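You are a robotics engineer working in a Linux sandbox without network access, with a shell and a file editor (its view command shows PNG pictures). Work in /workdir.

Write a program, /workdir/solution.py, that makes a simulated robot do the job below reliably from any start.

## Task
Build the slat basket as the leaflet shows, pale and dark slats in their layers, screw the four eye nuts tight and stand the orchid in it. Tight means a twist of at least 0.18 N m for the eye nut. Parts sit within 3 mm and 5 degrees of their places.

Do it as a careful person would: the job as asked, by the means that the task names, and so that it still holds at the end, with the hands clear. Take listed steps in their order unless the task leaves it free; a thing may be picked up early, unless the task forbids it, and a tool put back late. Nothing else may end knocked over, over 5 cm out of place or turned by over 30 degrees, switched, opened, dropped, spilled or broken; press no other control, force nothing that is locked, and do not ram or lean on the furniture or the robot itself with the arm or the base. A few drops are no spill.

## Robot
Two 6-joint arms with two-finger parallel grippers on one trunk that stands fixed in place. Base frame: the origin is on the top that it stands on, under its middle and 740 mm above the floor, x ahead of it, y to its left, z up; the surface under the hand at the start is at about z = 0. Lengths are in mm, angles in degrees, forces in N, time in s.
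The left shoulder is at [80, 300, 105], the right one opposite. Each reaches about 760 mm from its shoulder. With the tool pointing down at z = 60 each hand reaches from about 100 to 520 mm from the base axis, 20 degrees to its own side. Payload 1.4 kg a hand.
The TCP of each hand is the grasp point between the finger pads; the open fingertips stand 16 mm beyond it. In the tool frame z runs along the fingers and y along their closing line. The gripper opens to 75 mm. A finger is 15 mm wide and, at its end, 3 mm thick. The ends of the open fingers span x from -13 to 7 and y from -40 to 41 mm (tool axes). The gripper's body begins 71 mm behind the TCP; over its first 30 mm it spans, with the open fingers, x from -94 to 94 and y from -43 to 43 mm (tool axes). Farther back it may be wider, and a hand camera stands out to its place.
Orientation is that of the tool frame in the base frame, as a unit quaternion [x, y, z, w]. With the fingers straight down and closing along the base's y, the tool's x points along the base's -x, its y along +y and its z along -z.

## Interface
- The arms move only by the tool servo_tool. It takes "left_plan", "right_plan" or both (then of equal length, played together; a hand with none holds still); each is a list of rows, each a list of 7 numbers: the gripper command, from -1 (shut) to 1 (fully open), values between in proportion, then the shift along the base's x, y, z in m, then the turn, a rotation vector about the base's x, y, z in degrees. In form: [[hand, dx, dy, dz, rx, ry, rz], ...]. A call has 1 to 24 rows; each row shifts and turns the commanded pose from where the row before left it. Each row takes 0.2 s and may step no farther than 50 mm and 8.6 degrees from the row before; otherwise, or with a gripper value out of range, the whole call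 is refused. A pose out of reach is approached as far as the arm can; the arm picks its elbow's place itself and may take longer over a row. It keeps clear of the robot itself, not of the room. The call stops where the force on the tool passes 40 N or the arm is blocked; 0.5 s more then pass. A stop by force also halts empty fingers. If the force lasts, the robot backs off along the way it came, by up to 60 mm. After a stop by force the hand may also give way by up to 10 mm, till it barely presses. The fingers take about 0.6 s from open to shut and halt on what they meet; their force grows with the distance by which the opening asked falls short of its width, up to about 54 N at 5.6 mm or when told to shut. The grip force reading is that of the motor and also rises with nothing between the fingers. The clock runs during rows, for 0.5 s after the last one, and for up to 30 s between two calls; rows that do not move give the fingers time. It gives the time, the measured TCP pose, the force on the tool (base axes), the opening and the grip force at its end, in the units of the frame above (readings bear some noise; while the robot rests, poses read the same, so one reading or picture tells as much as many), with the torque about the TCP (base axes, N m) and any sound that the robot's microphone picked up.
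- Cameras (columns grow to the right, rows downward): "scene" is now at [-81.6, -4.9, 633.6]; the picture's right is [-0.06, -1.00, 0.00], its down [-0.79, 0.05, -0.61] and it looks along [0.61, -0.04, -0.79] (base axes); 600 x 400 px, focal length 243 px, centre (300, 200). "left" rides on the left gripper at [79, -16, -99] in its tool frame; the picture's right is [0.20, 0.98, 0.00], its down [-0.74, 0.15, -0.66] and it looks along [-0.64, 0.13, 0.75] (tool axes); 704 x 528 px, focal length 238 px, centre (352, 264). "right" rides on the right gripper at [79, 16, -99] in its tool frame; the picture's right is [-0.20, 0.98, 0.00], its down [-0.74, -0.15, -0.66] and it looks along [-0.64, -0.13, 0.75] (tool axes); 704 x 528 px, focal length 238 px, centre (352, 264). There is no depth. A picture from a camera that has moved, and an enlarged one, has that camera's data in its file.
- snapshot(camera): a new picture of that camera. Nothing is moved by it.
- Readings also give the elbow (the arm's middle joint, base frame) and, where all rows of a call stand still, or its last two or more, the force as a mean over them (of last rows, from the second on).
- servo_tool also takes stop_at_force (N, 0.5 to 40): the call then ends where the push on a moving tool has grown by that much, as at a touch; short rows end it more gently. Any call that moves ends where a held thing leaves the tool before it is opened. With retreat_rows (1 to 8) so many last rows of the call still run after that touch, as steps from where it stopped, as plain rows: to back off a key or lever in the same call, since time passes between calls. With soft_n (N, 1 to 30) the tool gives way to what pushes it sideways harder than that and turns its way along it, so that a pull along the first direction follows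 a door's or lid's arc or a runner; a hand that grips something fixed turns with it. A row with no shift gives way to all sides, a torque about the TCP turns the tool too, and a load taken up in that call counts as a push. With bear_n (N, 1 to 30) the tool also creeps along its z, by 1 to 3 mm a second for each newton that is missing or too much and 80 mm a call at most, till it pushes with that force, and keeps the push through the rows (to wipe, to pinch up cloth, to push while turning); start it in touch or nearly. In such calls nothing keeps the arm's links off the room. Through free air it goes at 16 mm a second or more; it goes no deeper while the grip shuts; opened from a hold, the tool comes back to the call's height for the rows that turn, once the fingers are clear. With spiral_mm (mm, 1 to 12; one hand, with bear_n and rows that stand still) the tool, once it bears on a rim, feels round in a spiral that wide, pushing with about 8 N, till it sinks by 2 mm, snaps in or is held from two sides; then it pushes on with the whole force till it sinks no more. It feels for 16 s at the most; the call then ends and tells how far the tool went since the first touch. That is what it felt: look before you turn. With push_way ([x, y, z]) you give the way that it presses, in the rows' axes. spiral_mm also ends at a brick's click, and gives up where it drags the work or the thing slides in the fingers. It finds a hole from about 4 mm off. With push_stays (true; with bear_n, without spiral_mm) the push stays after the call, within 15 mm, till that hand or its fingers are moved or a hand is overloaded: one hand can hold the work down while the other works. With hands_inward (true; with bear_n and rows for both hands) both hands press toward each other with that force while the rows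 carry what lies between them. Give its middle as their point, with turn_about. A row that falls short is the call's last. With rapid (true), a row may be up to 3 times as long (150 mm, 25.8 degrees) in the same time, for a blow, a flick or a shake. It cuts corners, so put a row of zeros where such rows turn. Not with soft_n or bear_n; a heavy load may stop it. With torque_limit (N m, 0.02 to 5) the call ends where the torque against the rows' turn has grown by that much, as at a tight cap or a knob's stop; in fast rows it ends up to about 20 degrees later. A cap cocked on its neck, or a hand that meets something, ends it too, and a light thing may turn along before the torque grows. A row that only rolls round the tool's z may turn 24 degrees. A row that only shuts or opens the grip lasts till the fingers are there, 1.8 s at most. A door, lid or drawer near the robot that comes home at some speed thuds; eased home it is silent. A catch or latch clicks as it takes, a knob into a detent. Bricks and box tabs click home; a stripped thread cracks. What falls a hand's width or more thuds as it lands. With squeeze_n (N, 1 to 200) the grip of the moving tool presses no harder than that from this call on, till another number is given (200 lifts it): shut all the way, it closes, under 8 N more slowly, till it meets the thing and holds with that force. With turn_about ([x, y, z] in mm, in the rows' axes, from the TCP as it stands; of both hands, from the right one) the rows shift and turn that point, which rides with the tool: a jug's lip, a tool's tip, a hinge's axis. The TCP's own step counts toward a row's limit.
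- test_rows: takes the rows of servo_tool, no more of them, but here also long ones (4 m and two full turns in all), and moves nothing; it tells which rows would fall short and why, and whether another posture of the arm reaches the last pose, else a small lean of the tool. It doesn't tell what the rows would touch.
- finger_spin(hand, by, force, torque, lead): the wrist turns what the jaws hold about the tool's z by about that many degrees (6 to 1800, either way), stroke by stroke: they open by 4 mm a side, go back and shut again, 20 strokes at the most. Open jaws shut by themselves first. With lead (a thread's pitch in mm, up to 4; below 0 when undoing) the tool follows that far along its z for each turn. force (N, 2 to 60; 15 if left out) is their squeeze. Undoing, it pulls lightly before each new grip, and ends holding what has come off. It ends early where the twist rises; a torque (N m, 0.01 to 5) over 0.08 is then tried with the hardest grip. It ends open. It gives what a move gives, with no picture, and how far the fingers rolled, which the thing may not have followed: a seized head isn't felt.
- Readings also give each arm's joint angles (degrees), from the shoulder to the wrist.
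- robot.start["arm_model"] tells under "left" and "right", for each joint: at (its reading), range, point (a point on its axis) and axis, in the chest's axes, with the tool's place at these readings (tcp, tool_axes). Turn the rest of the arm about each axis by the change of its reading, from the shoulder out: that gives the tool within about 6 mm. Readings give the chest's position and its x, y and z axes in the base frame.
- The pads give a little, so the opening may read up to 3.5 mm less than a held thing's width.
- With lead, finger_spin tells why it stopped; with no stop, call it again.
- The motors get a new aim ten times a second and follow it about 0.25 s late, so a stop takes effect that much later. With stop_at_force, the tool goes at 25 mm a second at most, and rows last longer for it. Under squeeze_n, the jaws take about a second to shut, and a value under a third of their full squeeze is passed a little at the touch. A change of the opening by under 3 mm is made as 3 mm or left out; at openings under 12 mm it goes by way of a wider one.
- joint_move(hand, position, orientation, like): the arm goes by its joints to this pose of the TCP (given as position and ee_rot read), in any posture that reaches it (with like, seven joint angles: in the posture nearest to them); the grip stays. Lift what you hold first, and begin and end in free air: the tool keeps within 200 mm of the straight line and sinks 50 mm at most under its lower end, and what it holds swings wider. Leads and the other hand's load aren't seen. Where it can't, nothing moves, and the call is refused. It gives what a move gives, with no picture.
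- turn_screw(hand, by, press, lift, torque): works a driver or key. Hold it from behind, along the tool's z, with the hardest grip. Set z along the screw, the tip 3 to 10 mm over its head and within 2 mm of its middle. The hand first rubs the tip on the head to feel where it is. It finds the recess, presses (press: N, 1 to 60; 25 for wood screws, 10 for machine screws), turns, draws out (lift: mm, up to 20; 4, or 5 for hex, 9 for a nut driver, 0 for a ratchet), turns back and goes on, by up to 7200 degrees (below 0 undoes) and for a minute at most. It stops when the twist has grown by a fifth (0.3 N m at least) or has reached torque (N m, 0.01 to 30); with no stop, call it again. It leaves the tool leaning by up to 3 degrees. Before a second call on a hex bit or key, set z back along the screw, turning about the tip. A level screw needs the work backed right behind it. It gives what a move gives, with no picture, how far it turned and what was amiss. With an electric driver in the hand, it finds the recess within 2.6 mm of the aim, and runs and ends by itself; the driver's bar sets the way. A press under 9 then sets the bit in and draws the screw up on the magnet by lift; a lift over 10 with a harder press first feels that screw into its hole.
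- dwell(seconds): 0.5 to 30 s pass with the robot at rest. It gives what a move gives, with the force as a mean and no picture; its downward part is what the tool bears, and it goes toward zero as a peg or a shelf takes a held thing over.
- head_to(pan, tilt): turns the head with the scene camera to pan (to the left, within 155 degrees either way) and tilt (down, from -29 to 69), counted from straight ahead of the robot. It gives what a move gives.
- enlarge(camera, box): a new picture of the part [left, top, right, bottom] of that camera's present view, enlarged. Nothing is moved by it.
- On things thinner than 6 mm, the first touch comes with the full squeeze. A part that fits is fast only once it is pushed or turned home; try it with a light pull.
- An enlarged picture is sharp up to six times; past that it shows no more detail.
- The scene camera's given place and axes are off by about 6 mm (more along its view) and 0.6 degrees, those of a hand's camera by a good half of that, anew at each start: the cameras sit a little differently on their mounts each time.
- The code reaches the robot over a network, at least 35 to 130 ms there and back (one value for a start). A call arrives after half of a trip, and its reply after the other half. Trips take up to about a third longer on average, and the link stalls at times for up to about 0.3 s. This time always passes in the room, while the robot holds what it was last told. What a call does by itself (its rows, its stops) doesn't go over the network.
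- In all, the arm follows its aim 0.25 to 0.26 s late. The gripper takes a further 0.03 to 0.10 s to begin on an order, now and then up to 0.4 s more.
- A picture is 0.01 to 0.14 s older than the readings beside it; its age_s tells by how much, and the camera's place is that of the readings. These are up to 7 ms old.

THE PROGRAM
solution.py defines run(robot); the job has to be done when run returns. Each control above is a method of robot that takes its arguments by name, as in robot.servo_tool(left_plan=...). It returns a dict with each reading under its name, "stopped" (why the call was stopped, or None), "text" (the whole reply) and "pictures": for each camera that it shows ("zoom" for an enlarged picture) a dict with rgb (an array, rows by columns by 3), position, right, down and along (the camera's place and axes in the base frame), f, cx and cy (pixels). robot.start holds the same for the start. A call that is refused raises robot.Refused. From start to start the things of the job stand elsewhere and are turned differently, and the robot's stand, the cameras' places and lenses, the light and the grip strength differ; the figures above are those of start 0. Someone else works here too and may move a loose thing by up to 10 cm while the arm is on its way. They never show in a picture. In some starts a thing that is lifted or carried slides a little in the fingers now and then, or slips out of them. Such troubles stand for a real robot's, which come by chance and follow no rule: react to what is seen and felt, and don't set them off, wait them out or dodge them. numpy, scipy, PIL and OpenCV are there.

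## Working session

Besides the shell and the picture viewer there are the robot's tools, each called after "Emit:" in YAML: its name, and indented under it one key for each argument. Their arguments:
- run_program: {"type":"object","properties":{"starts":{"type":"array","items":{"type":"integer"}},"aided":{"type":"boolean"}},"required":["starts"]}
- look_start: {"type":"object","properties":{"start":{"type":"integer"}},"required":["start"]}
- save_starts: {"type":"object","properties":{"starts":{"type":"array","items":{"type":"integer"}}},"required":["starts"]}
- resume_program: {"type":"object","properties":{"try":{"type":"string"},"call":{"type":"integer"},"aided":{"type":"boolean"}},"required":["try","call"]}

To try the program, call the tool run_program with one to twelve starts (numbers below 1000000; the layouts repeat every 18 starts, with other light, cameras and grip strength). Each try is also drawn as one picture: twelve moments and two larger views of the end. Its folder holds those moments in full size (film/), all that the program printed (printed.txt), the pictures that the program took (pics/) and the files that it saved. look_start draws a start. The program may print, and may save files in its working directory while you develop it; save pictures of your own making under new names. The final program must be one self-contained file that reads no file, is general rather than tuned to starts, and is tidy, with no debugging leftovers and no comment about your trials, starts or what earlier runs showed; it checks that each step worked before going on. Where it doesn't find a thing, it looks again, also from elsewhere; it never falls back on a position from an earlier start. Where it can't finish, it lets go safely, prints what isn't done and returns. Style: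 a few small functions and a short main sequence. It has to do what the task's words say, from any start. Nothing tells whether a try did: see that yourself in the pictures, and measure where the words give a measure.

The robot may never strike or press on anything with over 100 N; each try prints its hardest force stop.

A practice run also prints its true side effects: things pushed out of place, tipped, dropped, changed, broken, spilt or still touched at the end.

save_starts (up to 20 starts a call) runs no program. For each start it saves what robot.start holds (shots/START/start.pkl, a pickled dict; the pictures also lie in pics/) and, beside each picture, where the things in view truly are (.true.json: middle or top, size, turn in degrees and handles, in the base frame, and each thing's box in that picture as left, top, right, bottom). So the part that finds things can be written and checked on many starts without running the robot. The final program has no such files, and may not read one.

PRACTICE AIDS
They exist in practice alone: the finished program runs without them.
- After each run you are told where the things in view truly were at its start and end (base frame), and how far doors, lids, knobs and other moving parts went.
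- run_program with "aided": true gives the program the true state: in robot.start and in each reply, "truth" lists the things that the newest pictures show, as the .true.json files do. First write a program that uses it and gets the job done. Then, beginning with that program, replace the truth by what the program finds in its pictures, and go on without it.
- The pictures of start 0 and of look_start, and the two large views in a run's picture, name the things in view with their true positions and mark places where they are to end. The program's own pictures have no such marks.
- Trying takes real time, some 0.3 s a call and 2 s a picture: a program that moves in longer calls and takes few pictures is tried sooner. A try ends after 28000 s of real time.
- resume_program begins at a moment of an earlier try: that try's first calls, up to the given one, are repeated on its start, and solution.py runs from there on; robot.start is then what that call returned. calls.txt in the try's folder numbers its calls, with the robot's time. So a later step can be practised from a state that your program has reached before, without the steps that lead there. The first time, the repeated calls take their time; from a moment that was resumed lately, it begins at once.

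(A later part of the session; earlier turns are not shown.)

```bash
cd /workdir/dev; wc -l src/*.py; cat src/10_geometry.py src/30_things.py
```

```text
   212 src/10_geometry.py
   244 src/20_vision.py
   301 src/30_things.py
   293 src/40_arm.py
   223 src/50_site.py
   128 src/60_survey.py
   393 src/70_handling.py
    80 src/80_basket.py
   129 src/82_nuts.py
    26 src/85_orchid.py
   101 src/90_main.py
  2130 total
"""Builds the slat basket, screws its eye nuts tight and stands the orchid in it.

Lengths are in mm. Poses are 4 x 4 matrices, in the base frame unless told otherwise.
"""
import copy
import itertools

import cv2
import numpy as np
from scipy.spatial.transform import Rotation as Rot


class Mishap(Exception):
    """A step that did not work."""


# ---------------------------------------------------------------- geometry

AXES, DEG = np.eye(3), np.pi / 180


def rx(a):
    c, s = np.cos(a), np.sin(a)
    return np.array([[1, 0, 0], [0, c, -s], [0, s, c]])


def ry(a):
    c, s = np.cos(a), np.sin(a)
    return np.array([[c, 0, s], [0, 1, 0], [-s, 0, c]])


def rz(a):
    c, s = np.cos(a), np.sin(a)
    return np.array([[c, -s, 0], [s, c, 0], [0, 0, 1]])


def pose(R=AXES, p=(0, 0, 0)):
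    T = np.eye(4)
    T[:3, :3], T[:3, 3] = R, p
    return T


def shift(x=0.0, y=0.0, z=0.0):
    return pose(p=(x, y, z))


def level(x, y, z, yaw):
    return pose(rz(yaw), (x, y, z))


def inv(T):
    return pose(T[:3, :3].T, -T[:3, :3].T @ T[:3, 3])


def apply(T, P):
    return np.asarray(P, float) @ T[:3, :3].T + T[:3, 3]


def nudge(d):
    """The pose of a shift d[:3] and a rotation vector d[3:]."""
    return pose(Rot.from_rotvec(d[3:]).as_matrix(), d[:3])


def twist(T):
    return np.r_[T[:3, 3], Rot.from_matrix(T[:3, :3]).as_rotvec()]


def heading(T):
    return np.arctan2(T[1, 0], T[0, 0])


def apart(A, B):
    return np.linalg.norm(A[:3, 3] - B[:3, 3])


def turned(A, B):
    return np.linalg.norm(twist(inv(A) @ B)[3:])


def between(A, B, share):
    """The pose at this share of the straight way from A to B."""
    return A @ nudge(share * twist(inv(A) @ B))


def unit(v):
    return v / (np.linalg.norm(v, axis=-1, keepdims=True) + 1e-9)


def grid(*ranges):
    return np.array(list(itertools.product(*ranges)), float)


def circle(radius, z=0.0, count=24):
    a = np.arange(count) * 2 * np.pi / count
    return np.c_[radius * np.cos(a), radius * np.sin(a), np.full(count, z)]


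def corners(box):
    """The corners of a box given as middle and half size."""
    return box[:3] + box[3:6] * grid(*3 * [(-1, 1)])


def spread(mm, degrees):
    """The information of a pose that is known this well along and about each axis."""
    return np.diag(np.r_[np.ones(3) * mm, np.ones(3) * degrees * DEG] ** -2.0)


# ---------------------------------------------------------------- the arms' build

SIDE = {"left": 1.0, "right": -1.0}
FOOT = {hand: np.array([60.0, 300.0 * side, 105.0]) for hand, side in SIDE.items()}
UPPER, FORE, WRIST, HAND, CRANK, FORE_BEND = 264.0, 252.3, 74.0, 166.3, 44.0, 13.76 * DEG
LOW = np.array([-148.0, -88.0, 2.0, -88.0, 2.0, -118.0]) * DEG
HIGH = np.array([173.0, 118.0, 175.0, 88.0, 178.0, 118.0]) * DEG
OPEN, TIP, LENS = 75.0, 16.0, {hand: [79, -16 * side, -101] for hand, side in SIDE.items()}
FINGER = np.array([[16, -4, 6.5, 3], [6, -12.5, 7, 5], [-12, -25, 7.5, 11], [-39, -45, 8, 22], [-58, -85, 8, 27],
                   [-70, -85, 8, 23]])  # cuts through a finger: z, least x, most x, thickness
PALM = np.array([[-37, 0, -82, 57, 43, 19], [-44, 0, -115, 33, 33, 14]], float)


def chain(hand, q):
    """The places and axes of the six joints, and the tool's pose, at the joint angles q."""
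    s, R = SIDE[hand], rz(-SIDE[hand] * q[0])
    shoulder = FOOT[hand] + 20.0 * R[:, 0]
    elbow = shoulder + UPPER * (R @ ry(q[1]))[:, 2]
    wrist = elbow + FORE * (R @ ry(q[1] + q[2] - FORE_BEND))[:, 2]
    W = R @ ry(q[1] + q[2] + q[3])
    H = W @ rx(-s * (q[4] - np.pi / 2)) @ rz(-s * q[5])
    knuckle = wrist + WRIST * W[:, 2]
    places = np.array([FOOT[hand], shoulder, elbow, wrist, knuckle, knuckle])
    axes = np.array([-s * AXES[2], R[:, 1], R[:, 1], R[:, 1], -s * W[:, 0], -s * H[:, 2]])
    return places, axes, pose(H, knuckle + H @ [CRANK, 0, HAND])


def fk(hand, q):
    return chain(hand, q)[2]


def ik(hand, T):
    """The joint angles for a tool pose; beyond the links' length the elbow comes out straight."""
    s = SIDE[hand]
    knuckle = T[:3, 3] - T[:3, :3] @ [CRANK, 0, HAND] - FOOT[hand]
    azimuth = np.arctan2(knuckle[1], knuckle[0])
    R = rz(-azimuth) @ T[:3, :3]
    pitch = np.arctan2(R[0, 2], R[2, 2]) % (2 * np.pi)
    r, z = np.hypot(*knuckle[:2]) - 20.0 - WRIST * np.sin(pitch), knuckle[2] - WRIST * np.cos(pitch)
    bend = np.arccos(np.clip((r * r + z * z - UPPER ** 2 - FORE ** 2) / (2 * UPPER * FORE), -1, 1))
    lift = np.arctan2(r, z) - np.arctan2(FORE * np.sin(bend), UPPER + FORE * np.cos(bend))
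    return np.array([-s * azimuth, lift, bend + FORE_BEND, pitch - lift - bend - FORE_BEND,
                     np.pi / 2 + s * np.arcsin(np.clip(R[1, 2], -1, 1)), -s * np.arctan2(R[1, 0], R[1, 1])])


def leeway(q):
    """Degrees left to the nearest joint limit or to a nearly straight elbow."""
    return min((q - LOW).min(), (HIGH - q).min(), q[2] - FORE_BEND - 0.25) / DEG


def camera_gap(hand, q):
    """How far the hand's camera and flank are from where the robot keeps them off its own upper arm."""
    places, _, T = chain(hand, q)
    points = apply(T, [LENS[hand], [20, 80 * SIDE[hand], -180]])
    return np.linalg.norm(np.linspace(places[1], places[2], 12)[:, None] - points, axis=-1).min() - 80


def weight_torques(hand, q):
    """What the links' weight puts on each joint, in N m."""
    places, axes, T = chain(hand, q)
    middles = np.array([places[1:3].mean(0), places[2:4].mean(0), places[3], places[4], apply(T, [-35, 0, -95])])
    borne = np.array([1.4, 1.0, 0.4, 0.4, 0.7]) * (np.arange(6)[:, None] <= [1, 2, 2, 3, 5])
    lever = borne @ middles - borne.sum(1, keepdims=True) * places
    return -9.81e-3 * (axes[:, 0] * lever[:, 1] - axes[:, 1] * lever[:, 0])


def pointing(yaw, tilt, lean=0.0):
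    """The tool's axes with the fingers tilted from straight down toward this yaw (degrees)."""
    return rz(yaw * DEG) @ ry((180 - tilt) * DEG) @ rx(lean * DEG)


def finger_cut(z, count):
    """Points round the cut at z through the finger on the +y side, with shut jaws."""
    least, most, thick = (np.interp(-z, -FINGER[:, 0], FINGER[:, k]) for k in (1, 2, 3))
    return grid(np.linspace(least, most, count), (0, thick), [z])


def both_fingers(points, opening):
    one = points + np.eye(points.shape[1])[1] * opening / 2
    return one, one * (1 - 2 * np.eye(points.shape[1])[1])


def hand_hulls(opening):
    """The gripper as convex parts in the tool's frame."""
    parts = [np.r_[finger_cut(a, 2), finger_cut(b, 2)] for a, b in zip(FINGER[:, 0], FINGER[1:, 0])]
    return [f for part in parts for f in both_fingers(part, opening)] + [corners(box) for box in PALM]


def balls(points, radius):
    return np.c_[points, np.full(len(points), radius)]


FINGER_BALLS = balls(np.concatenate([finger_cut(z, 3 + int(16 - z) // 9) for z in (16, 12, 7, 1, *range(-6, -71, -8))]), 0)
PALM_BALLS = np.r_[balls(grid(np.linspace(-86, 6, 8), np.linspace(-35, 35, 6), (-79, -93)), 9),
                   balls(grid([-44], [0], (-115, -140, -165)), 36)]


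def hand_balls(hand, opening):
    """The gripper, its camera and the camera's boom as balls in the tool's frame."""
    boom = np.linspace([-14, 0, -125], LENS[hand], 12)
    return np.r_[(*both_fingers(FINGER_BALLS, opening), PALM_BALLS, balls(boom, 8), balls(boom[-1:], 17))]


def link_balls(places):
    return balls(np.concatenate([np.linspace(a, b, 6) for a, b in zip(places[1:4], places[2:5])]), 48)


# ---------------------------------------------------------------- the things of the job

SLAT, HOLE_RADIUS = np.array([0, 0, 0, 80.1, 8.85, 7.0]), 4.0
BOARD_TOP, ROD_PLACE, ROD_TOP, ROD_RADIUS, PITCH_OF_LAYERS = 7.8, 62.0, 128.8, 2.8, 14.0
FLOOR_TOP = BOARD_TOP + 2 * PITCH_OF_LAYERS
RODS = grid((-ROD_PLACE, ROD_PLACE), (-ROD_PLACE, ROD_PLACE), [ROD_TOP])
JIG_BOXES = np.array(
    [[0, 0, BOARD_TOP / 2, 108.1, 108.1, BOARD_TOP / 2, PALE]]
    + [[a * 79.7, b * 63.1, BOARD_TOP + 6, 7, 18.1, 6, PALE] for a in (-1, 1) for b in (-1, 1)]
    + [[a * 63.3, b * 88.2, BOARD_TOP + 6, 23.3, 7, 6, PALE] for a in (-1, 1) for b in (-1, 1)]
    + [[a * ROD_PLACE, 0, BOARD_TOP + 7, 8.8, 80.2, 7, DARK] for a in (-1, 1)]
    + [[0, b * 27, FLOOR_TOP - 7, 70.5, 6.6, 7, DARK] for b in (-1, 0, 1)])
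BASE_BOXES_FROM = 9
HOLES = grid((-ROD_PLACE, ROD_PLACE), [0], [SLAT[5]])
THREADS = [(rod - [0, 0, 16], rod - [0, 0, 2], ROD_RADIUS) for rod in RODS]
RING, TUBE, COLLAR, COLLAR_TOP, NUT_FOOT = 11.0, 3.0, 9.0, -15.0, -25.0  # heights from the ring's middle
POT_FOOT, POT_WAIST, POT_HEIGHT, ORCHID_HEIGHT = 22.3, 23.5, 72.0, 146.0
WELL_SEEN, POORLY_SEEN = 0.55, 0.3  # scores of sightings


def nut_distance(P):
    """How far points in an eye nut's frame lie outside of it."""
    x, y, z = np.moveaxis(P, -1, 0)
    ring = np.hypot(np.hypot(x, z) - RING, y) - TUBE
    side = np.hypot(x, y) - COLLAR + np.maximum(z - COLLAR_TOP, 0)
    return np.minimum(ring, np.maximum(side, np.maximum(NUT_FOOT - z, z - COLLAR_TOP - 3.5)))


def pot_edges(view, X):
    eye = inv(X)[:3, 3]
    return plain_outline(view, X, np.r_[cone_rims((0, 0, 2), (0, 0, 52), (POT_FOOT, POT_WAIST), eye, 16),
                                        end_rims(POT_FOOT, 0, -1, eye)], BLACK, LIGHT)


def leaf(rank, azimuth):
    """The outline of one of the orchid's leaves: ribbons that bend outward, the lowest the most, in a flat fan."""
    t = np.linspace(0, 1, 7)
    edge = np.c_[3 + (38 - 5.4 * rank) * t ** 1.6, 13.6 * np.sqrt(t - t * t), 69 + (43.6 + 5.7 * rank) * t ** 0.76]
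    return np.r_[edge, edge[::-1] * [1, -1, 1]] @ rz(azimuth * DEG).T


LEAVES = np.array([leaf(*each) for each in enumerate((15, 185, -13, 159, -2, 184))])


def collar_edges(view, X):
    """The upper rim of a nut's collar, but for the part behind the ring."""
    out = circle(1, 0, 60)
    out = out[out[:, :2] @ unit(inv(X)[:2, 3]) > -0.5]
    return plain_outline(view, X, np.stack([COLLAR * out + [0, 0, COLLAR_TOP], np.cross(AXES[2], out), out], 1), GREY)


class Kind:
    """A sort of loose thing in one pose of rest; inside are points on it at rest, outside points on the bench round it."""

    def __init__(self, name, tone, edges, box, rest, inside, outside):
        self.name, self.tone, self.edges, self.box, self.rest = name, tone, edges, np.array(box, float), rest
        self.inside, self.outside = inside, outside
        self.skin = self.box[:3] + grid(*(np.linspace(-half, half, 2 + int(half / 4)) for half in self.box[3:]))

    def likeness(self, view, P):
        uv = view.spots(P)
        return np.where(view.shows(uv), view.tone(self.tone, uv), 0.4).astype(np.float32)

    def closely(self, view, T):
        """The pose from a close view, in which even the bench's height may be found a little off."""
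        return T

    def in_hand(self, view, T):
        return Fit(view, T, self.edges, spread([4, 0.5, 2.5], [1, 2, 1]), (16, 12, 8, 5, 3))


class Outlined(Kind):
    """A kind that is found by its outline, after moves (along, across, yaw) have been tried from a likely spot."""

    slack = 4.0  # how far off the best of the moves may be

    def __init__(self, moves, *rest):
        super().__init__(*rest)
        self.moves = moves

    def find(self, view, spot):
        """The resting pose near this spot that agrees best with the picture, and how well."""
        along, across, yaw = self.moves.T[..., None]

        def likeness(P):
            flat = spot[0] + 1j * spot[1] + np.exp(1j * yaw) * (P[:, 0] + along + 1j * (P[:, 1] + across))
            return self.likeness(view, np.dstack([flat.real, flat.imag, np.broadcast_to(P[:, 2], flat.shape)])).mean(1)

        scores = likeness(self.inside) - likeness(self.outside)
        along, across, yaw = self.moves[scores.argmax()]
        guess = level(spot[0], spot[1], 0, yaw) @ shift(along, across) @ self.rest
        if scores.max() < 0.45:
            return guess, 0.0
        reach = np.clip(self.slack * view.f / apart(view.pose, guess), 3, 16)
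        fit = Fit(view, guess, self.edges, resting(guess), (reach, reach, max(reach / 2, 2), 2))
        return fit.pose, scores.max() * fit.share * (fit.share > 0.5)


class Orchids(Outlined):
    """The pot tells where an orchid stands, and the leaves how it is turned."""

    slack = 10.0

    def by_leaves(self, view, T):
        """The pose turned till the leaves and the green of the picture cover each other best, and how well they do."""
        box = view.spots(apply(T, corners(np.array([0, 0, 105, 48, 48, 45])))).clip(0, view.hidden.shape[::-1]).astype(int)
        window = tuple(slice(*span) for span in zip(box.min(0)[::-1], box.max(0)[::-1]))
        green, shown = view.like[window][..., LEAF], view.hidden[window] == 0

        def cover(X):
            drawn = np.zeros(np.add(shown.shape, 1), np.uint8)
            for spots in view.spots(apply(X, LEAVES)) - box.min(0):
                cv2.fillPoly(drawn, [np.int32(8 * spots.clip(-9999, 9999))], 1, shift=3)
            return (drawn[:-1, :-1] * green)[shown].sum() / (np.maximum(drawn[:-1, :-1], green)[shown].sum() + 50)

        return max(((X, cover(X)) for X in (T @ level(0, 0, 0, turn * DEG) for turn in range(0, 360, 2))), key=lambda x: x[1])

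    def find(self, view, spot):
        T, score = super().find(view, spot)
        T, cover = self.by_leaves(view, T) if score else (T, 0.0)
        score += cover / 3
        return T, score * (score > WELL_SEEN)

    def in_hand(self, view, T):
        return Fit(view, T, self.edges, spread([3, 3, 1.2], [2, 2, 1]), (16, 12, 8, 5, 3))


class FallenOrchids(Orchids):
    """Lying down, it is told by pot and leaves together, and how it has rolled does not matter."""

    def likeness(self, view, P):
        return np.minimum(super().likeness(view, P) + view.tone(LEAF, view.spots(P)), 1)

    def by_leaves(self, view, T):
        return T, super().by_leaves(view, T)[1]


class Slats(Outlined):
    """From near by, a slat's ends are often out of view, and its holes tell where it is along its length."""

    def close_edges(self, view, X):
        sides, out = box_rims(SLAT, inv(X)[:3, 3], 2.5, 2.0 / view.f), circle(1, 0, 28)
        holes = [np.stack([hole + HOLE_RADIUS * out, np.cross(AXES[2], out), -out], 1) for hole in HOLES]
        return plain_outline(view, X, np.concatenate([sides, *holes]), self.tone,
                             np.repeat([ANY, SHADE], [len(sides), 2 * len(out)]))

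    def onto_holes(self, view, T, reach=30):
        """The pose slid along the slat to where its holes fall best on dark spots in the wood."""
        slides = np.arange(-reach, reach + 0.1, 1.0)
        inner, outer = (view.spots(apply(T, slides[:, None, None, None] * AXES[0] + HOLES[:, None] + circle(r, 0, 10)))
                        for r in (HOLE_RADIUS - 1.5, HOLE_RADIUS + 1.8))
        darker = np.clip(view.tone(SHADE, inner) - view.tone(SHADE, outer), -0.3, 0.3) * view.tone(self.tone, outer)
        scores = (darker * view.shows(inner) * view.shows(outer)).mean(-1).sum(-1)
        return T @ shift(slides[scores.argmax()] * (scores.max() > 0.1))

    def closely(self, view, T):
        return Fit(view, self.onto_holes(view, T), self.close_edges, resting(T, height=3.0), (6, 4, 3, 2)).pose

    def in_hand(self, view, T):
        fits = [Fit(view, self.onto_holes(view, T @ pose(ry(pitch * DEG))), self.close_edges,
                    spread([4, 0.3, 2.5], [0.5, 3, 0.3]), (16, 12, 8, 5, 3)) for pitch in (0, -8, 8, -16, 16)]
        return max(fits, key=lambda fit: fit.count * (fit.share - 0.5))


def nut_votes(T, eye, P):
    """For the rays through the points P: where a nut at T looks grey (+) and where what lies round it shows (-).

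    What faces the bench mirrors it and tells nothing."""
    P = apply(inv(T), P)
    rays = unit(P - apply(inv(T), eye))
    along = (P[..., None, :] + np.arange(-21, 22, 1.4)[:, None] * rays[..., None, :]).astype(np.float32)
    gaps = nut_distance(along)
    hit = np.take_along_axis(along, (gaps < 0).argmax(-1)[..., None, None], -2)
    normal = unit(nut_distance(hit + 0.3 * AXES) - nut_distance(hit - 0.3 * AXES))
    upward = (rays - 2 * (rays * normal).sum(-1, keepdims=True) * normal) @ T[2, :3] > -0.2
    grey, around = (gaps.min(-1) < 0) & upward, (gaps.min(-1) > 0) & (gaps.min(-1) < 5)
    return (grey / max(grey.sum(), 1) - 1.5 * around / around.sum()).astype(np.float32)


class Nuts(Kind):
    def find(self, view, spot):
        """The resting pose near this spot that agrees best with the picture, and how well."""
        middle = apply(self.rest, self.box[:3])
        starts = [shift(*(view.ground(view.spots(spot), middle[2] + above) - middle)[:2]) @ self.rest for above in (0, 12)]
        T, score = max((self.match(view, T, 3.0, 8, range(0, 360, 30)) for T in starts), key=lambda found: found[1])
        for least, cell, reach, turns in ((0.27, 2.5, 3, range(0, 360, 15)), (0.38, 1.0, 4, range(-12, 13, 4))):
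            T, score = self.match(view, T, cell, reach, turns) if score > least else (T, 0.0)
        return T, score * (score > 0.44)

    def match(self, view, T, cell, reach, turns):
        """Try these turns about the vertical and shifts by up to reach cells across the line of sight."""
        eye, middle = view.pose[:3, 3], apply(T, self.box[:3])
        side = unit(np.cross(middle - eye, AXES[2]))
        ways, count = cell * np.array([side, unit(np.cross(middle - eye, side))]), int(24 / cell) + reach
        P = middle + np.dstack(np.mgrid[-count:count + 1, -count:count + 1]) @ ways
        poses = [level(*middle, turn * DEG) @ shift(*-middle) @ T for turn in turns]
        patch, window = self.likeness(view, P), P[reach:-reach, reach:-reach]
        scores = np.array([cv2.matchTemplate(patch, nut_votes(X, eye, window), cv2.TM_CCORR) for X in poses])
        weights = scores - scores.max() + 0.02
        near = np.argwhere(weights > 0)
        near = near[np.abs(near - np.unravel_index(scores.argmax(), scores.shape)).max(1) <= 2]
        k, *place = np.average(near, 0, weights[tuple(near.T)])
        moved = view.ground(view.spots(middle + (np.array(place) - reach) @ ways), middle[2])
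        return level(*moved, np.interp(k, range(len(turns)), turns) * DEG) @ shift(*-middle) @ T, scores.max()


def slat_kind(name, tone):
    beside = np.r_[grid(range(-60, 61, 24), (-21, 21), [7]), grid((-96, -91, 91, 96), [0], [7])]
    return Slats(grid(range(-72, 73, 6), (-4, 0, 4), np.arange(0, 180, 3) * DEG),
                 name, tone, lambda view, X: outline(view, X, np.r_[SLAT, tone][None], step=2.5),
                 SLAT, shift(z=7), grid(np.linspace(-76, 76, 10), (-5, 5), [7]), beside)


def nut_kind(rest):
    body = apply(rest, np.r_[circle(RING, 0, 10)[:, [0, 2, 1]], circle(5, -20, 4)])
    return Nuts("eye nut", GREY, collar_edges, [0, 0, -5.5, 14, 9, 19.5], rest, body, circle(27, 0, 12) + body.mean(0) * [1, 1, 0])


SLATS = {PALE: slat_kind("pale slat", PALE), DARK: slat_kind("dark slat", DARK)}
NUT_PARTS = ([0, 0, 0, 14, 4.5, 14], [0, 0, -19, 9, 9, 6])
FLAT_NUT = nut_kind(pose(ry(-102 * DEG) @ rz(90 * DEG), (0, 0, 5.3)))
EDGEWISE_NUT = nut_kind(pose(ry(-78 * DEG), (0, 0, RING + TUBE)))
UPRIGHT_NUT = nut_kind(shift(z=-NUT_FOOT))
ORCHID = Orchids(grid(range(-60, 61, 3), range(-60, 61, 3), [0]),
                 "orchid", BLACK, pot_edges, [0, 0, ORCHID_HEIGHT / 2, 42, 30, ORCHID_HEIGHT / 2], pose(),
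                 np.concatenate([circle(17, z, 6) for z in (3, 15, 30, 45)]),
                 np.concatenate([circle(r, z, 12) for r, z in ((28, 0), (36, 0), (33, 30))]))
FALLEN_ORCHID = FallenOrchids(grid(range(-6, 79, 6), range(-36, 37, 6), np.arange(0, 360, 10) * DEG),
                              "orchid", BLACK, pot_edges, ORCHID.box, pose(ry(-87 * DEG), (0, 0, POT_FOOT)),
                              np.r_[grid(range(-65, 0, 12), (-15, 0, 15), [24]), grid(range(-120, -84, 5), [0], [27])],
                              np.r_[grid(range(-72, 1, 18), (-37, 37), [24]), grid((22, 30), (-15, 0, 15), [24])])

STOCK = {"pale slat": 8, "dark slat": 6, "eye nut": 4, "orchid": 1}
AS_SUPPLIED = (*SLATS.values(), FLAT_NUT, ORCHID)
AS_BUILT = (*SLATS.values(), UPRIGHT_NUT, ORCHID)
KINDS = (*AS_SUPPLIED, EDGEWISE_NUT, UPRIGHT_NUT, FALLEN_ORCHID)


class Thing:
    def __init__(self, kind, T, score=1.0):
        self.kind, self.pose, self.score = kind, T, score
        self.failures, self.stays_free, self.on_its_side = 0, False, False

    def is_gone(self, view):
        """Whether a view shows the bare bench in its place."""
        uv = view.spots(apply(self.pose @ inv(self.kind.rest), self.kind.inside))
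        return np.mean(view.shows(uv) * (view.tone(TABLE, uv) - view.tone(BLACK, uv) > 0.6)) > 0.6

    def covers(self, point, margin):
        return (np.abs(apply(inv(self.pose), point) - self.kind.box[:3]) < self.kind.box[3:] + margin).all()

    def clashes(self, other):
        line = np.linspace(-1, 1, 9)[:, None] * AXES[0] * (other.kind.box[3] - 5) + other.kind.box[:3]
        return any(self.covers(point, 3) for point in apply(other.pose, line))


def merged(things):
    """The things without those that clash with one that was seen better."""
    kept = []
    for thing in sorted(things, key=lambda t: -t.score):
        if not any(other.clashes(thing) or thing.clashes(other) for other in kept):
            kept.append(thing)
    return kept


def likely_spots(view, tone, centre, radius, cell=3.0):
    """Places on the table where this tone stands out from its surroundings, the clearest first."""
    steps = np.arange(-radius, radius + 1, cell)
    P = np.dstack([*np.meshgrid(centre[0] + steps, centre[1] + steps), np.full((len(steps),) * 2, 7.0)])
    uv = view.spots(P)
    shown = view.shows(uv) & (np.linalg.norm(P - view.pose[:3, 3], axis=-1) < 2.4 * view.pose[2, 3])
    like = np.where(shown, view.tone(tone, uv), 0).astype(np.float32)
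    peak = cv2.GaussianBlur(like, (0, 0), 7 / cell) - cv2.GaussianBlur(like, (0, 0), 35 / cell)
    tops = (peak > 0.25) & (peak == cv2.dilate(peak, np.ones((11, 11))))
    return P[tops][np.argsort(-peak[tops])]


def resting(T, height=1.2):
    """The information, in a thing's own frame, that it rests on the table near the pose T."""
    axes = np.kron(np.eye(2), T[:3, :3])
    return axes.T @ spread([8, 8, height], [0.3, 0.3, 8]) @ axes


def on_the_bench(view, kind, T):
    """Whether the bench shows round a thing, as it does not round a drawing of it."""
    uv = view.spots(apply(T @ inv(kind.rest), kind.outside * [1.2, 1.2, 0]))
    return view.shows(uv) @ (view.tone(TABLE, uv) - 0.25) > 0


def sightings(view, kind, centre, radius):
    """The things of one kind that a view shows on the table round this centre."""
    found = []
    for spot in likely_spots(view, kind.tone, centre, radius)[:40]:
        if any(thing.covers(spot, 12) for thing in found):
            continue
        T, score = kind.find(view, spot)
        if score > 0 and on_the_bench(view, kind, T):
            found.append(Thing(kind, T, score))
    return found
```

```bash
cd /workdir/dev; cat src/70_handling.py
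```

```text
# ---------------------------------------------------------------- grips and where to use them

FLAT_SLAT, SLAT_ON_ITS_SIDE = 17.2, 13.5  # widths as the jaws read them


class Grip:
    """A way to hold a thing: the tool's pose in the thing's frame, the jaws' openings and what speaks against it.

    With a lean, the tool comes rolled a little about the thing, which squares up as the jaws shut.
    askew is the pose, off the one it settles in, in which the thing is let go.
    turns are those about the thing's z that leave it looking the same."""

    def __init__(self, tool, opening, width, cost, lean=0.0, askew=pose(), turns=(0, 180)):
        self.tool, self.opening, self.width, self.cost, self.askew = tool, opening, width, cost, askew
        self.coming = shift(z=abs(lean) * DEG * opening / 2) @ pose(rx(lean * DEG)) @ tool
        self.turns = [level(0, 0, 0, turn * DEG) for turn in turns]


def pinching(point, yaw, tilt):
    """The tool's pose with the fingertips' lowest edge at this point."""
    R = pointing(yaw, tilt)
    return pose(R, point - R @ [FINGER[0, 2 if tilt > 0 else 1], 0, TIP])


def slat_grips():
    for along, tilt, lean, (height, opening, cost) in itertools.product(
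            (0, -20, 20, -40, 40, -58, 58, -72, 76), (0, 8, 14, 20, 26, 32, 40), (0, -7, 7, -14, 14),
            ((-3.5, 36, 0), (-3.5, 28, 0.7), (2.5, 28, 3.5))):
        cost += (along / 40) ** 2 + abs(tilt - 20) / 15 + abs(lean) / 4
        yield Grip(pinching((along, 0, height), 0, tilt), opening, FLAT_SLAT, cost, lean)


def tipping_grips():
    """By the upper half of a slat that lies on its side. It is let go on an edge, rolled so far that it falls flat."""
    for along, tilt, side in grid((0, -20, 20, -40, 40, -58, 58), (0, 8, 14, 20, 26, 32), (1, -1)):
        askew = shift(0, -side * SLAT[4], 3 - SLAT[5]) @ pose(rx(-side * 55 * DEG)) @ shift(0, -side * SLAT[5], SLAT[5])
        yield Grip(pinching((along, 0, 2), 0, tilt), 24, SLAT_ON_ITS_SIDE, (along / 40) ** 2 + tilt / 20, askew=askew)


def toward_foot(kind, point, tilt):
    """The tool's two poses on a lying thing when it is tilted toward the thing's foot. Tilting back stands that up."""
    return [inv(kind.rest) @ shift(*point) @ pinching((0, 0, 0), 90 - 90 * way, way * tilt) for way in (1, -1)]


def flat_nut_grips():
    """Across the ring. The nut is let go nearly upright, on the rim of its foot."""
    for tilt, back, (opening, cost) in itertools.product((45, 40), (45, 40), ((46, 0), (38, 1))):
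        for tool in toward_foot(FLAT_NUT, (1, 0, 1), tilt):
            side, left_over = np.sign(tool[1, 2]), (102 - tilt - back) * DEG
            rim = shift(0, side * COLLAR, NUT_FOOT)
            yield Grip(tool, opening, 27.0, cost + (90 - tilt - back) / 4, askew=rim @ pose(rx(-side * left_over)) @ inv(rim))


def righting_grips(kind, point, opening, width):
    return [Grip(tool, opening, width, abs(tilt - 37) / 8) for tilt in (32, 37, 42) for tool in toward_foot(kind, point, tilt)]


def lying_grips(kind, holds):
    """Grips that leave a lying thing as it lies. A hold is a point for the fingertips, a yaw, a lean, a width and a cost."""
    for (point, yaw, lean, width, cost), half, tilt, (room, more) in itertools.product(
            holds, (0, 180), (10, 18, 25, 32, 40, 46), ((19, 0), (10, 1))):
        frame = level(*point, (yaw + half) * DEG) @ shift(z=6) @ pose(rx(lean * DEG)) @ shift(z=abs(lean) / 10 - 6)
        yield Grip(inv(kind.rest) @ frame @ pinching((tilt / 8 - 5, 0, 0), 0, tilt), width + room, width, cost + more + tilt / 40)


def upright_nut_grips():
    """By the faces of the ring; a quarter turn on, the same grip takes the ring by its edges."""
    for tilt in (20, 24, 28, 32, 35):
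        yield Grip(pinching((-2, 0, -6), 0, tilt), 22, 5.4, abs(tilt - 26) / 8)


def pot_grips(yaws, tilts):
    """With the fingers' ends on the pot's rim. Only a hand that comes in flat can take it across the fan of leaves."""
    for yaw, tilt in grid(yaws, tilts):
        tool = pose(pointing(yaw, tilt), (0, 0, POT_HEIGHT - 3)) @ shift(1, 0, -7)
        yield Grip(tool, 66, 50.5, abs(tilt - 30) / 15 + min((yaw / 28) ** 2, 2))


def cheapest_first(*grips):
    return sorted(itertools.chain(*grips), key=lambda grip: grip.cost)


BY_RING = [((0, 0, 1), yaw, 0, 27.0, abs(yaw) / 30) for yaw in (0, -15, 15, -30, 30)]
BY_COLLAR = [((20, 0, 3), yaw, lean, 18.0, 1 + abs(yaw) / 15 + abs(lean) / 15)
             for yaw in (0, -12, 12) for lean in (0, -10, 10, -20, 20)]
BY_ENDS = [((6, 0, 1), 90 + yaw, 0, 39.5, 2.5 + abs(yaw) / 15) for yaw in (0, -15, 15)]
GRIPS = {**dict.fromkeys(SLATS.values(), cheapest_first(slat_grips())),
         FLAT_NUT: cheapest_first(flat_nut_grips()),
         EDGEWISE_NUT: cheapest_first(righting_grips(EDGEWISE_NUT, (-2, 0, 6), 28, 5.4)),
         UPRIGHT_NUT: cheapest_first(upright_nut_grips()),
         ORCHID: cheapest_first(pot_grips(range(-36, 37, 9), (22, 26, 30, 35, 42, 50))),
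         FALLEN_ORCHID: cheapest_first(righting_grips(FALLEN_ORCHID, (-66, 0, 13), 68, 50.5))}
RELAY_GRIPS = {**GRIPS,  # for a move from one spot of the bench to another
               FLAT_NUT: cheapest_first(lying_grips(FLAT_NUT, BY_RING + BY_COLLAR + BY_ENDS)),
               EDGEWISE_NUT: cheapest_first(lying_grips(EDGEWISE_NUT, [((-2, 0, 7), 0, 0, 5.4, 0), *BY_COLLAR, *BY_ENDS])),
               ORCHID: cheapest_first(GRIPS[ORCHID], pot_grips(range(-90, 90, 10), [57])),
               FALLEN_ORCHID: cheapest_first(lying_grips(FALLEN_ORCHID, [((-35, 0, 12), 0, 0, 46.5, 0)]))}


def strain(slack, ample, least):
    """A cost that grows as a margin shrinks from ample to the least that will do."""
    return np.inf if slack < least else 3 * max((ample - slack) / (ample - least), 0) ** 2


class Way:
    """How the hand comes to a spot: the thing's turn there, and the tool's poses at the way's top and at its end."""

    def __init__(self, cost=np.inf, turn=None, top=None, end=None):
        self.cost, self.turn, self.top, self.end = cost, turn, top, end


class Spot:
    """Where a thing lies or is to go. The hand comes in from rise above; the thing may be let go drop above it."""

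    def __init__(self, kind, T, thing=None, rise=None, slant=None, drop=0, cost=0.0):
        self.kind, self.pose, self.thing, self.drop, self.cost = kind, T, thing, drop, cost
        self.rise = rise or (40.0 if kind.tone in SLATS else 60.0)
        self.slant = (6.0 if kind.name == ORCHID.name else 0.6) if slant is None else slant
        self.known, self.solids = {}, {}

    def above(self, T):
        """The top of the way in that ends at the tool pose T."""
        return shift(*self.rise * unit(AXES[2] - self.slant * T[:3, 2])) @ T

    def clearance(self, site, arm, T, opening):
        if arm not in self.solids:
            self.solids[arm] = site.obstacles(arm, self.thing, parked=True)
        return site.clearance(arm, arm.ik(T), opening, self.solids[arm])

    def ways(self, site, arm, grip):
        for turn in grip.turns:
            T = self.pose @ turn @ (grip.coming if self.thing else grip.askew @ grip.tool)
            q, top = arm.ik(T), self.above(T)
            cost = self.cost + strain(min(arm.leeway(q), arm.leeway(arm.ik(top))), 14, 2) + 0.1 * q[5] ** 2
            for drop in range(0, self.drop + 1, 5) if cost < np.inf else ():
                end = shift(z=drop) @ T
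                gap = self.clearance(site, arm, end, grip.opening)
                if gap > 1.5:
                    gap = min(gap, self.clearance(site, arm, between(end, top, 0.5), grip.opening),
                              self.clearance(site, arm, top, OPEN if self.thing else grip.opening) - 3)
                    yield Way(cost + drop / 10 + strain(gap, 8, 1.5), turn, top, end)

    def way(self, site, arm, grip):
        """The best way in with this grip. Where grips have failed, chance has a say, so that others get tried."""
        if (arm, grip) not in self.known:
            self.known[arm, grip] = min(self.ways(site, arm, grip), key=lambda way: way.cost, default=Way())
            if self.thing and self.thing.failures:
                self.known[arm, grip].cost += site.dice.uniform(0, 3)
        return self.known[arm, grip]


class Move:
    """A thing's passage in one grip from a source to a target, and the hand's ways to these."""

    def __init__(self, site, arm, grip, source, target):
        self.arm, self.grip, self.source, self.target = arm, grip, source, target
        self.take, self.give = source.way(site, arm, grip), target.way(site, arm, grip)
        self.cost = grip.cost + self.take.cost + self.give.cost


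def best_move(site, grips, sources, targets, limit):
    """The cheapest way under this limit to take a thing from one of the sources to one of the targets, if any."""
    best = None
    for grip, arm, source, target in itertools.product(grips, site.arms, sources, targets):
        cost = grip.cost
        if cost >= limit:
            break
        for spot in (source, target) if len(sources) < len(targets) else (target, source):
            near = cost + spot.cost < limit and np.linalg.norm(spot.pose[:2, 3] - arm.foot[:2]) < 720
            cost += spot.way(site, arm, grip).cost if near else np.inf
        if cost < limit:
            best, limit = Move(site, arm, grip, source, target), cost - 0.3
    return best


def free_spots(site, kind, yaws):
    """Clear places on the bench for a thing, those first that the builder reaches best."""
    arm, solids, spots = site.builder, site.obstacles(site.builder, parked=True), []
    for azimuth, radius, yaw in grid(range(-90, 91, 8), range(220, 441, 30), yaws):
        T = level(*arm.foot[:2], 0, azimuth * DEG) @ level(radius, 0, 0, yaw * DEG) @ kind.rest
        skin = apply(T, kind.skin[::len(kind.skin) // 60 + 1])
        gap = min(distances(solids, skin).min(), site.room_at(skin).min() - 40)
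        if gap > 14 and skin[:, 0].min() > 70 and site.on_bench(skin):
            cost = abs(radius - 320) / 100 + abs(yaw) / 60 + abs(azimuth) / 100 + strain(gap, 35, 14) / 2
            spots.append(Spot(kind, T, cost=cost))
    return sorted(spots, key=lambda spot: spot.cost)


def spot_of(thing, cost=0.0):
    return Spot(thing.kind, thing.pose, thing, cost=cost)


def onward(spot):
    """A free spot as it will be with its thing on it."""
    return spot_of(Thing(spot.kind, spot.pose))


def handy(site, thing, limit, **changes):
    """Whether a thing could be gripped at a cost under the limit if the site were changed like this."""
    site, spot = copy.copy(site), spot_of(thing)
    vars(site).update(changes)
    return any(spot.way(site, arm, grip).cost < limit - grip.cost
               for grip in RELAY_GRIPS[thing.kind] if grip.cost < limit for arm in site.arms)


def move_away(site, thing, suits, limit):
    """A move of a thing to a free spot where it suits."""
    spots = (spot for spot in free_spots(site, thing.kind, range(-180, 180, 30)) if suits(onward(spot).thing))
    return best_move(site, RELAY_GRIPS[thing.kind], [spot_of(thing)], list(itertools.islice(spots, 200)), limit)


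def unblock(site, things):
    """A move that takes away what keeps the hands off one of these things."""
    for thing, other in itertools.product(things, site.things):
        rest = [t for t in site.things if t is not other]
        if other is not thing and apart(other.pose, thing.pose) < 260 and handy(site, thing, 8, things=rest):
            move = move_away(site, other, lambda moved: apart(moved.pose, thing.pose) > 260, 14)
            if move:
                return move
    return None


def relay(site, kind, sources, targets, limit):
    """A move to a spot from where a target can be reached under the limit, or else to a handier spot."""
    first = None
    for yaws in ((0, -30, 30, -60, 60), (-100, 100, -140, 140, 180)):
        spots = free_spots(site, kind, yaws)
        for _ in range(12):
            move = best_move(site, RELAY_GRIPS[kind], sources, spots, 14)
            if not move:
                break
            if best_move(site, GRIPS[kind], [onward(move.target)], targets, limit):
                return move
            first = first or move
            spots.remove(move.target)
    return best_move(site, GRIPS[kind], sources, targets, 16) or first


def ideal_cost(site, kind, targets):
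    """The cost of a move to the best target from a spot where the thing lies perfectly."""
    ideal = min((grip.cost + target.way(site, arm, grip).cost
                 for grip in GRIPS[kind][:400] for arm in site.arms for target in targets[:8]), default=np.inf)
    if ideal == np.inf:
        raise Mishap(f"the {kind.name}'s place is out of reach")
    return ideal


def standing_spots(site, kind, targets):
    """Free spots for an upright thing from where it can well be taken to one of the targets."""
    limit = ideal_cost(site, kind, targets) + 1.5
    spots = (spot for spot in free_spots(site, kind, (-15, 15, -40, 40))
             if best_move(site, GRIPS[kind], [onward(spot)], targets, limit))
    return list(itertools.islice(spots, 40))


def tip_over(site, thing):
    """A move that lays a slat flat which lies on its side."""
    spots = [Spot(spot.kind, spot.pose, slant=6.0) for spot in free_spots(site, thing.kind, (60, 90, 120))]
    return best_move(site, cheapest_first(tipping_grips()), [spot_of(thing)], spots, 14)


def plan(site, wanted, targets):
    """The next move toward bringing a thing of this kind to a target. One that lies the wrong way is stood up first."""
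    things = [thing for thing in site.things if thing.kind.name == wanted.name]
    things.sort(key=lambda t: t.failures - 2 * (t.kind is wanted) + apart(t.pose, shift(*site.builder.foot)) / 1000)
    for thing in things:
        if thing.on_its_side and (move := tip_over(site, thing)):
            return move
    for kind in dict.fromkeys(thing.kind for thing in things):
        goals = targets if kind is wanted else standing_spots(site, wanted, targets)
        sources = [spot_of(t, k / 10 + t.failures) for k, t in enumerate(t for t in things if t.kind is kind)]
        ideal = ideal_cost(site, kind, goals)
        move = best_move(site, GRIPS[kind], sources, goals, ideal + 3) or relay(site, kind, sources, goals, ideal + 2.7)
        if move:
            return move
    move = unblock(site, things)
    if not move:
        raise Mishap(f"no {wanted.name} can be gripped" if things else f"no {wanted.name} was found")
    return move


# ---------------------------------------------------------------- picking up and putting down

def refresh(site, view, centre):
    """Bring the list of loose things up to date from a close view. Gives the known things that it showed well."""
    found, shown = merged(site.sightings(view, KINDS, centre, 170)), []
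    say("  seen", [(DEV.name(t.kind), t.pose[:2, 3].round().tolist(), round(float(t.score), 2)) for t in found])  #DBG
    for old in site.things:
        for new in [t for t in found if t.kind.name == old.kind.name and t.clashes(old)][:1]:
            found.remove(new)
            if new.score > min(old.score, WELL_SEEN) or old.is_gone(view):
                old.kind, old.pose, old.score = new.kind, new.pose, max(new.score, old.score)
                shown.append(old)
    site.list_things(found + [thing for thing in site.things if thing in shown or not thing.is_gone(view)])
    return shown


def confirm(site, move):
    """Look at the thing from just above. Gives the move for what was seen, if it still holds.

    A thing that has shown poorly from several sides is taken to be where it was seen best."""
    arm, thing, site.move = move.arm, move.source.thing, move
    park(site, site.other(arm))
    if arm.opening < OPEN:
        arm.set_jaws(OPEN)
    travel(site, arm, arm.ik(move.take.top))
    view = arm.look()
    shown = thing in refresh(site, view, thing.pose[:2, 3])
    if thing in site.things and thing.kind is move.source.kind and (shown or thing.failures >= 1):
        thing.pose = thing.kind.closely(view, thing.pose) if shown else thing.pose
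        say(" confirm", shown, thing.score, thing.pose[:3, 3] - move.source.pose[:3, 3], thing.pose[2, 3])  #DBG
        move, here = Move(site, arm, move.grip, spot_of(thing), move.target), arm.where()
        if move.cost < np.inf and apart(move.take.top, here) < 25 and turned(move.take.top, here) < 25 * DEG:
            return move
    thing.failures += 0.5
    return None


def measure_held(arm):
    """Find how the held thing sits in the hand."""
    kind, seat = arm.held
    T = arm.where()
    fit = kind.in_hand(arm.look(apply(T @ seat, corners(kind.box)), 25), T @ seat)
    say(" held", round(fit.share, 2), fit.count, twist(inv(T @ seat) @ fit.pose) / [1, 1, 1, DEG, DEG, DEG])  #DBG
    if fit.share > 0.5:
        arm.held = kind, inv(T) @ fit.pose


def pick_up(site, move):
    """Take the thing and lift it. Tells whether it is in the hand."""
    arm, grip, thing, top, T = move.arm, move.grip, move.source.thing, move.take.top, move.take.end
    arm.set_jaws(grip.opening)
    arm.arrive(between(top, T, 0.55), 1.5, tries=3)
    arm.settle(T, 4.0, 1.8)
    off = arm.where()[:3, 3] - T[:3, 3]
    width = arm.set_jaws(0.0) if np.linalg.norm(off) < 4 else 0.0
    say(" pick", arm.hand, off, width)  #DBG
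    if abs(width - grip.width) > 2.2:
        thing.failures, thing.score = thing.failures + 1, POORLY_SEEN
        thing.on_its_side = thing.kind.tone in SLATS and abs(width - SLAT_ON_ITS_SIDE) < 1.5
        arm.set_jaws(grip.opening)
        arm.straight(top, 6.0)
        return False
    site.things.remove(thing)
    site.move, arm.held, arm.held_width = move, (thing.kind, shift(*-off @ T[:3, :3] * [1, 0, 1]) @ inv(grip.tool)), width
    arm.follow([arm.ik(shift(z=8) @ T), arm.ik(top)], [3, 7])
    if thing.kind in AS_BUILT and not thing.on_its_side:
        measure_held(arm)
    return True


def carry(site, move):
    """Take the held thing to the top of its way in, and see whether it has slid in the fingers."""
    travel(site, move.arm, move.arm.ik(move.give.top))
    measure_held(move.arm)


def let_go(arm, opening, away):
    arm.held = None
    arm.set_jaws(opening)
    arm.straight(away, 7.0)


def put_down(site, move, spot, way):
    """Set the held thing down on a spot of the bench."""
    arm = move.arm
    T = way.end @ inv(move.grip.tool) @ inv(arm.held[1])
    travel(site, arm, arm.ik(way.top))
    arm.arrive(between(way.top, T, 0.6), 1.5, tries=2)
    arm.settle(T, 3.0, 1.8)
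    site.things.append(Thing(spot.kind, spot.pose, WELL_SEEN))
    let_go(arm, move.grip.opening, way.top)


def shift_aside(site, move):
    """Carry out a move to a spot of the bench, if the thing is where it was and can be gripped."""
    move = confirm(site, move)
    if move and pick_up(site, move):
        put_down(site, move, move.target, move.give)


def fetch(site, kind, targets):
    """Get a thing of this kind into a hand, in a grip that suits one of the targets; gives that move."""
    for _ in range(14):
        move = plan(site, kind, targets)
        say("move", DEV.name(move.source.kind), move.arm.hand, move.cost, move.source.pose[:2, 3], move.target.pose[:3, 3], twist(move.grip.tool)[[0, 2]], np.arccos(-move.take.end[2, 2]) / DEG, move.grip.width, move.target in targets)  #DBG
        if move.target not in targets:
            shift_aside(site, move)
        elif (move := confirm(site, move)) and pick_up(site, move):
            return move
    raise Mishap(f"no {kind.name} could be fetched")
```

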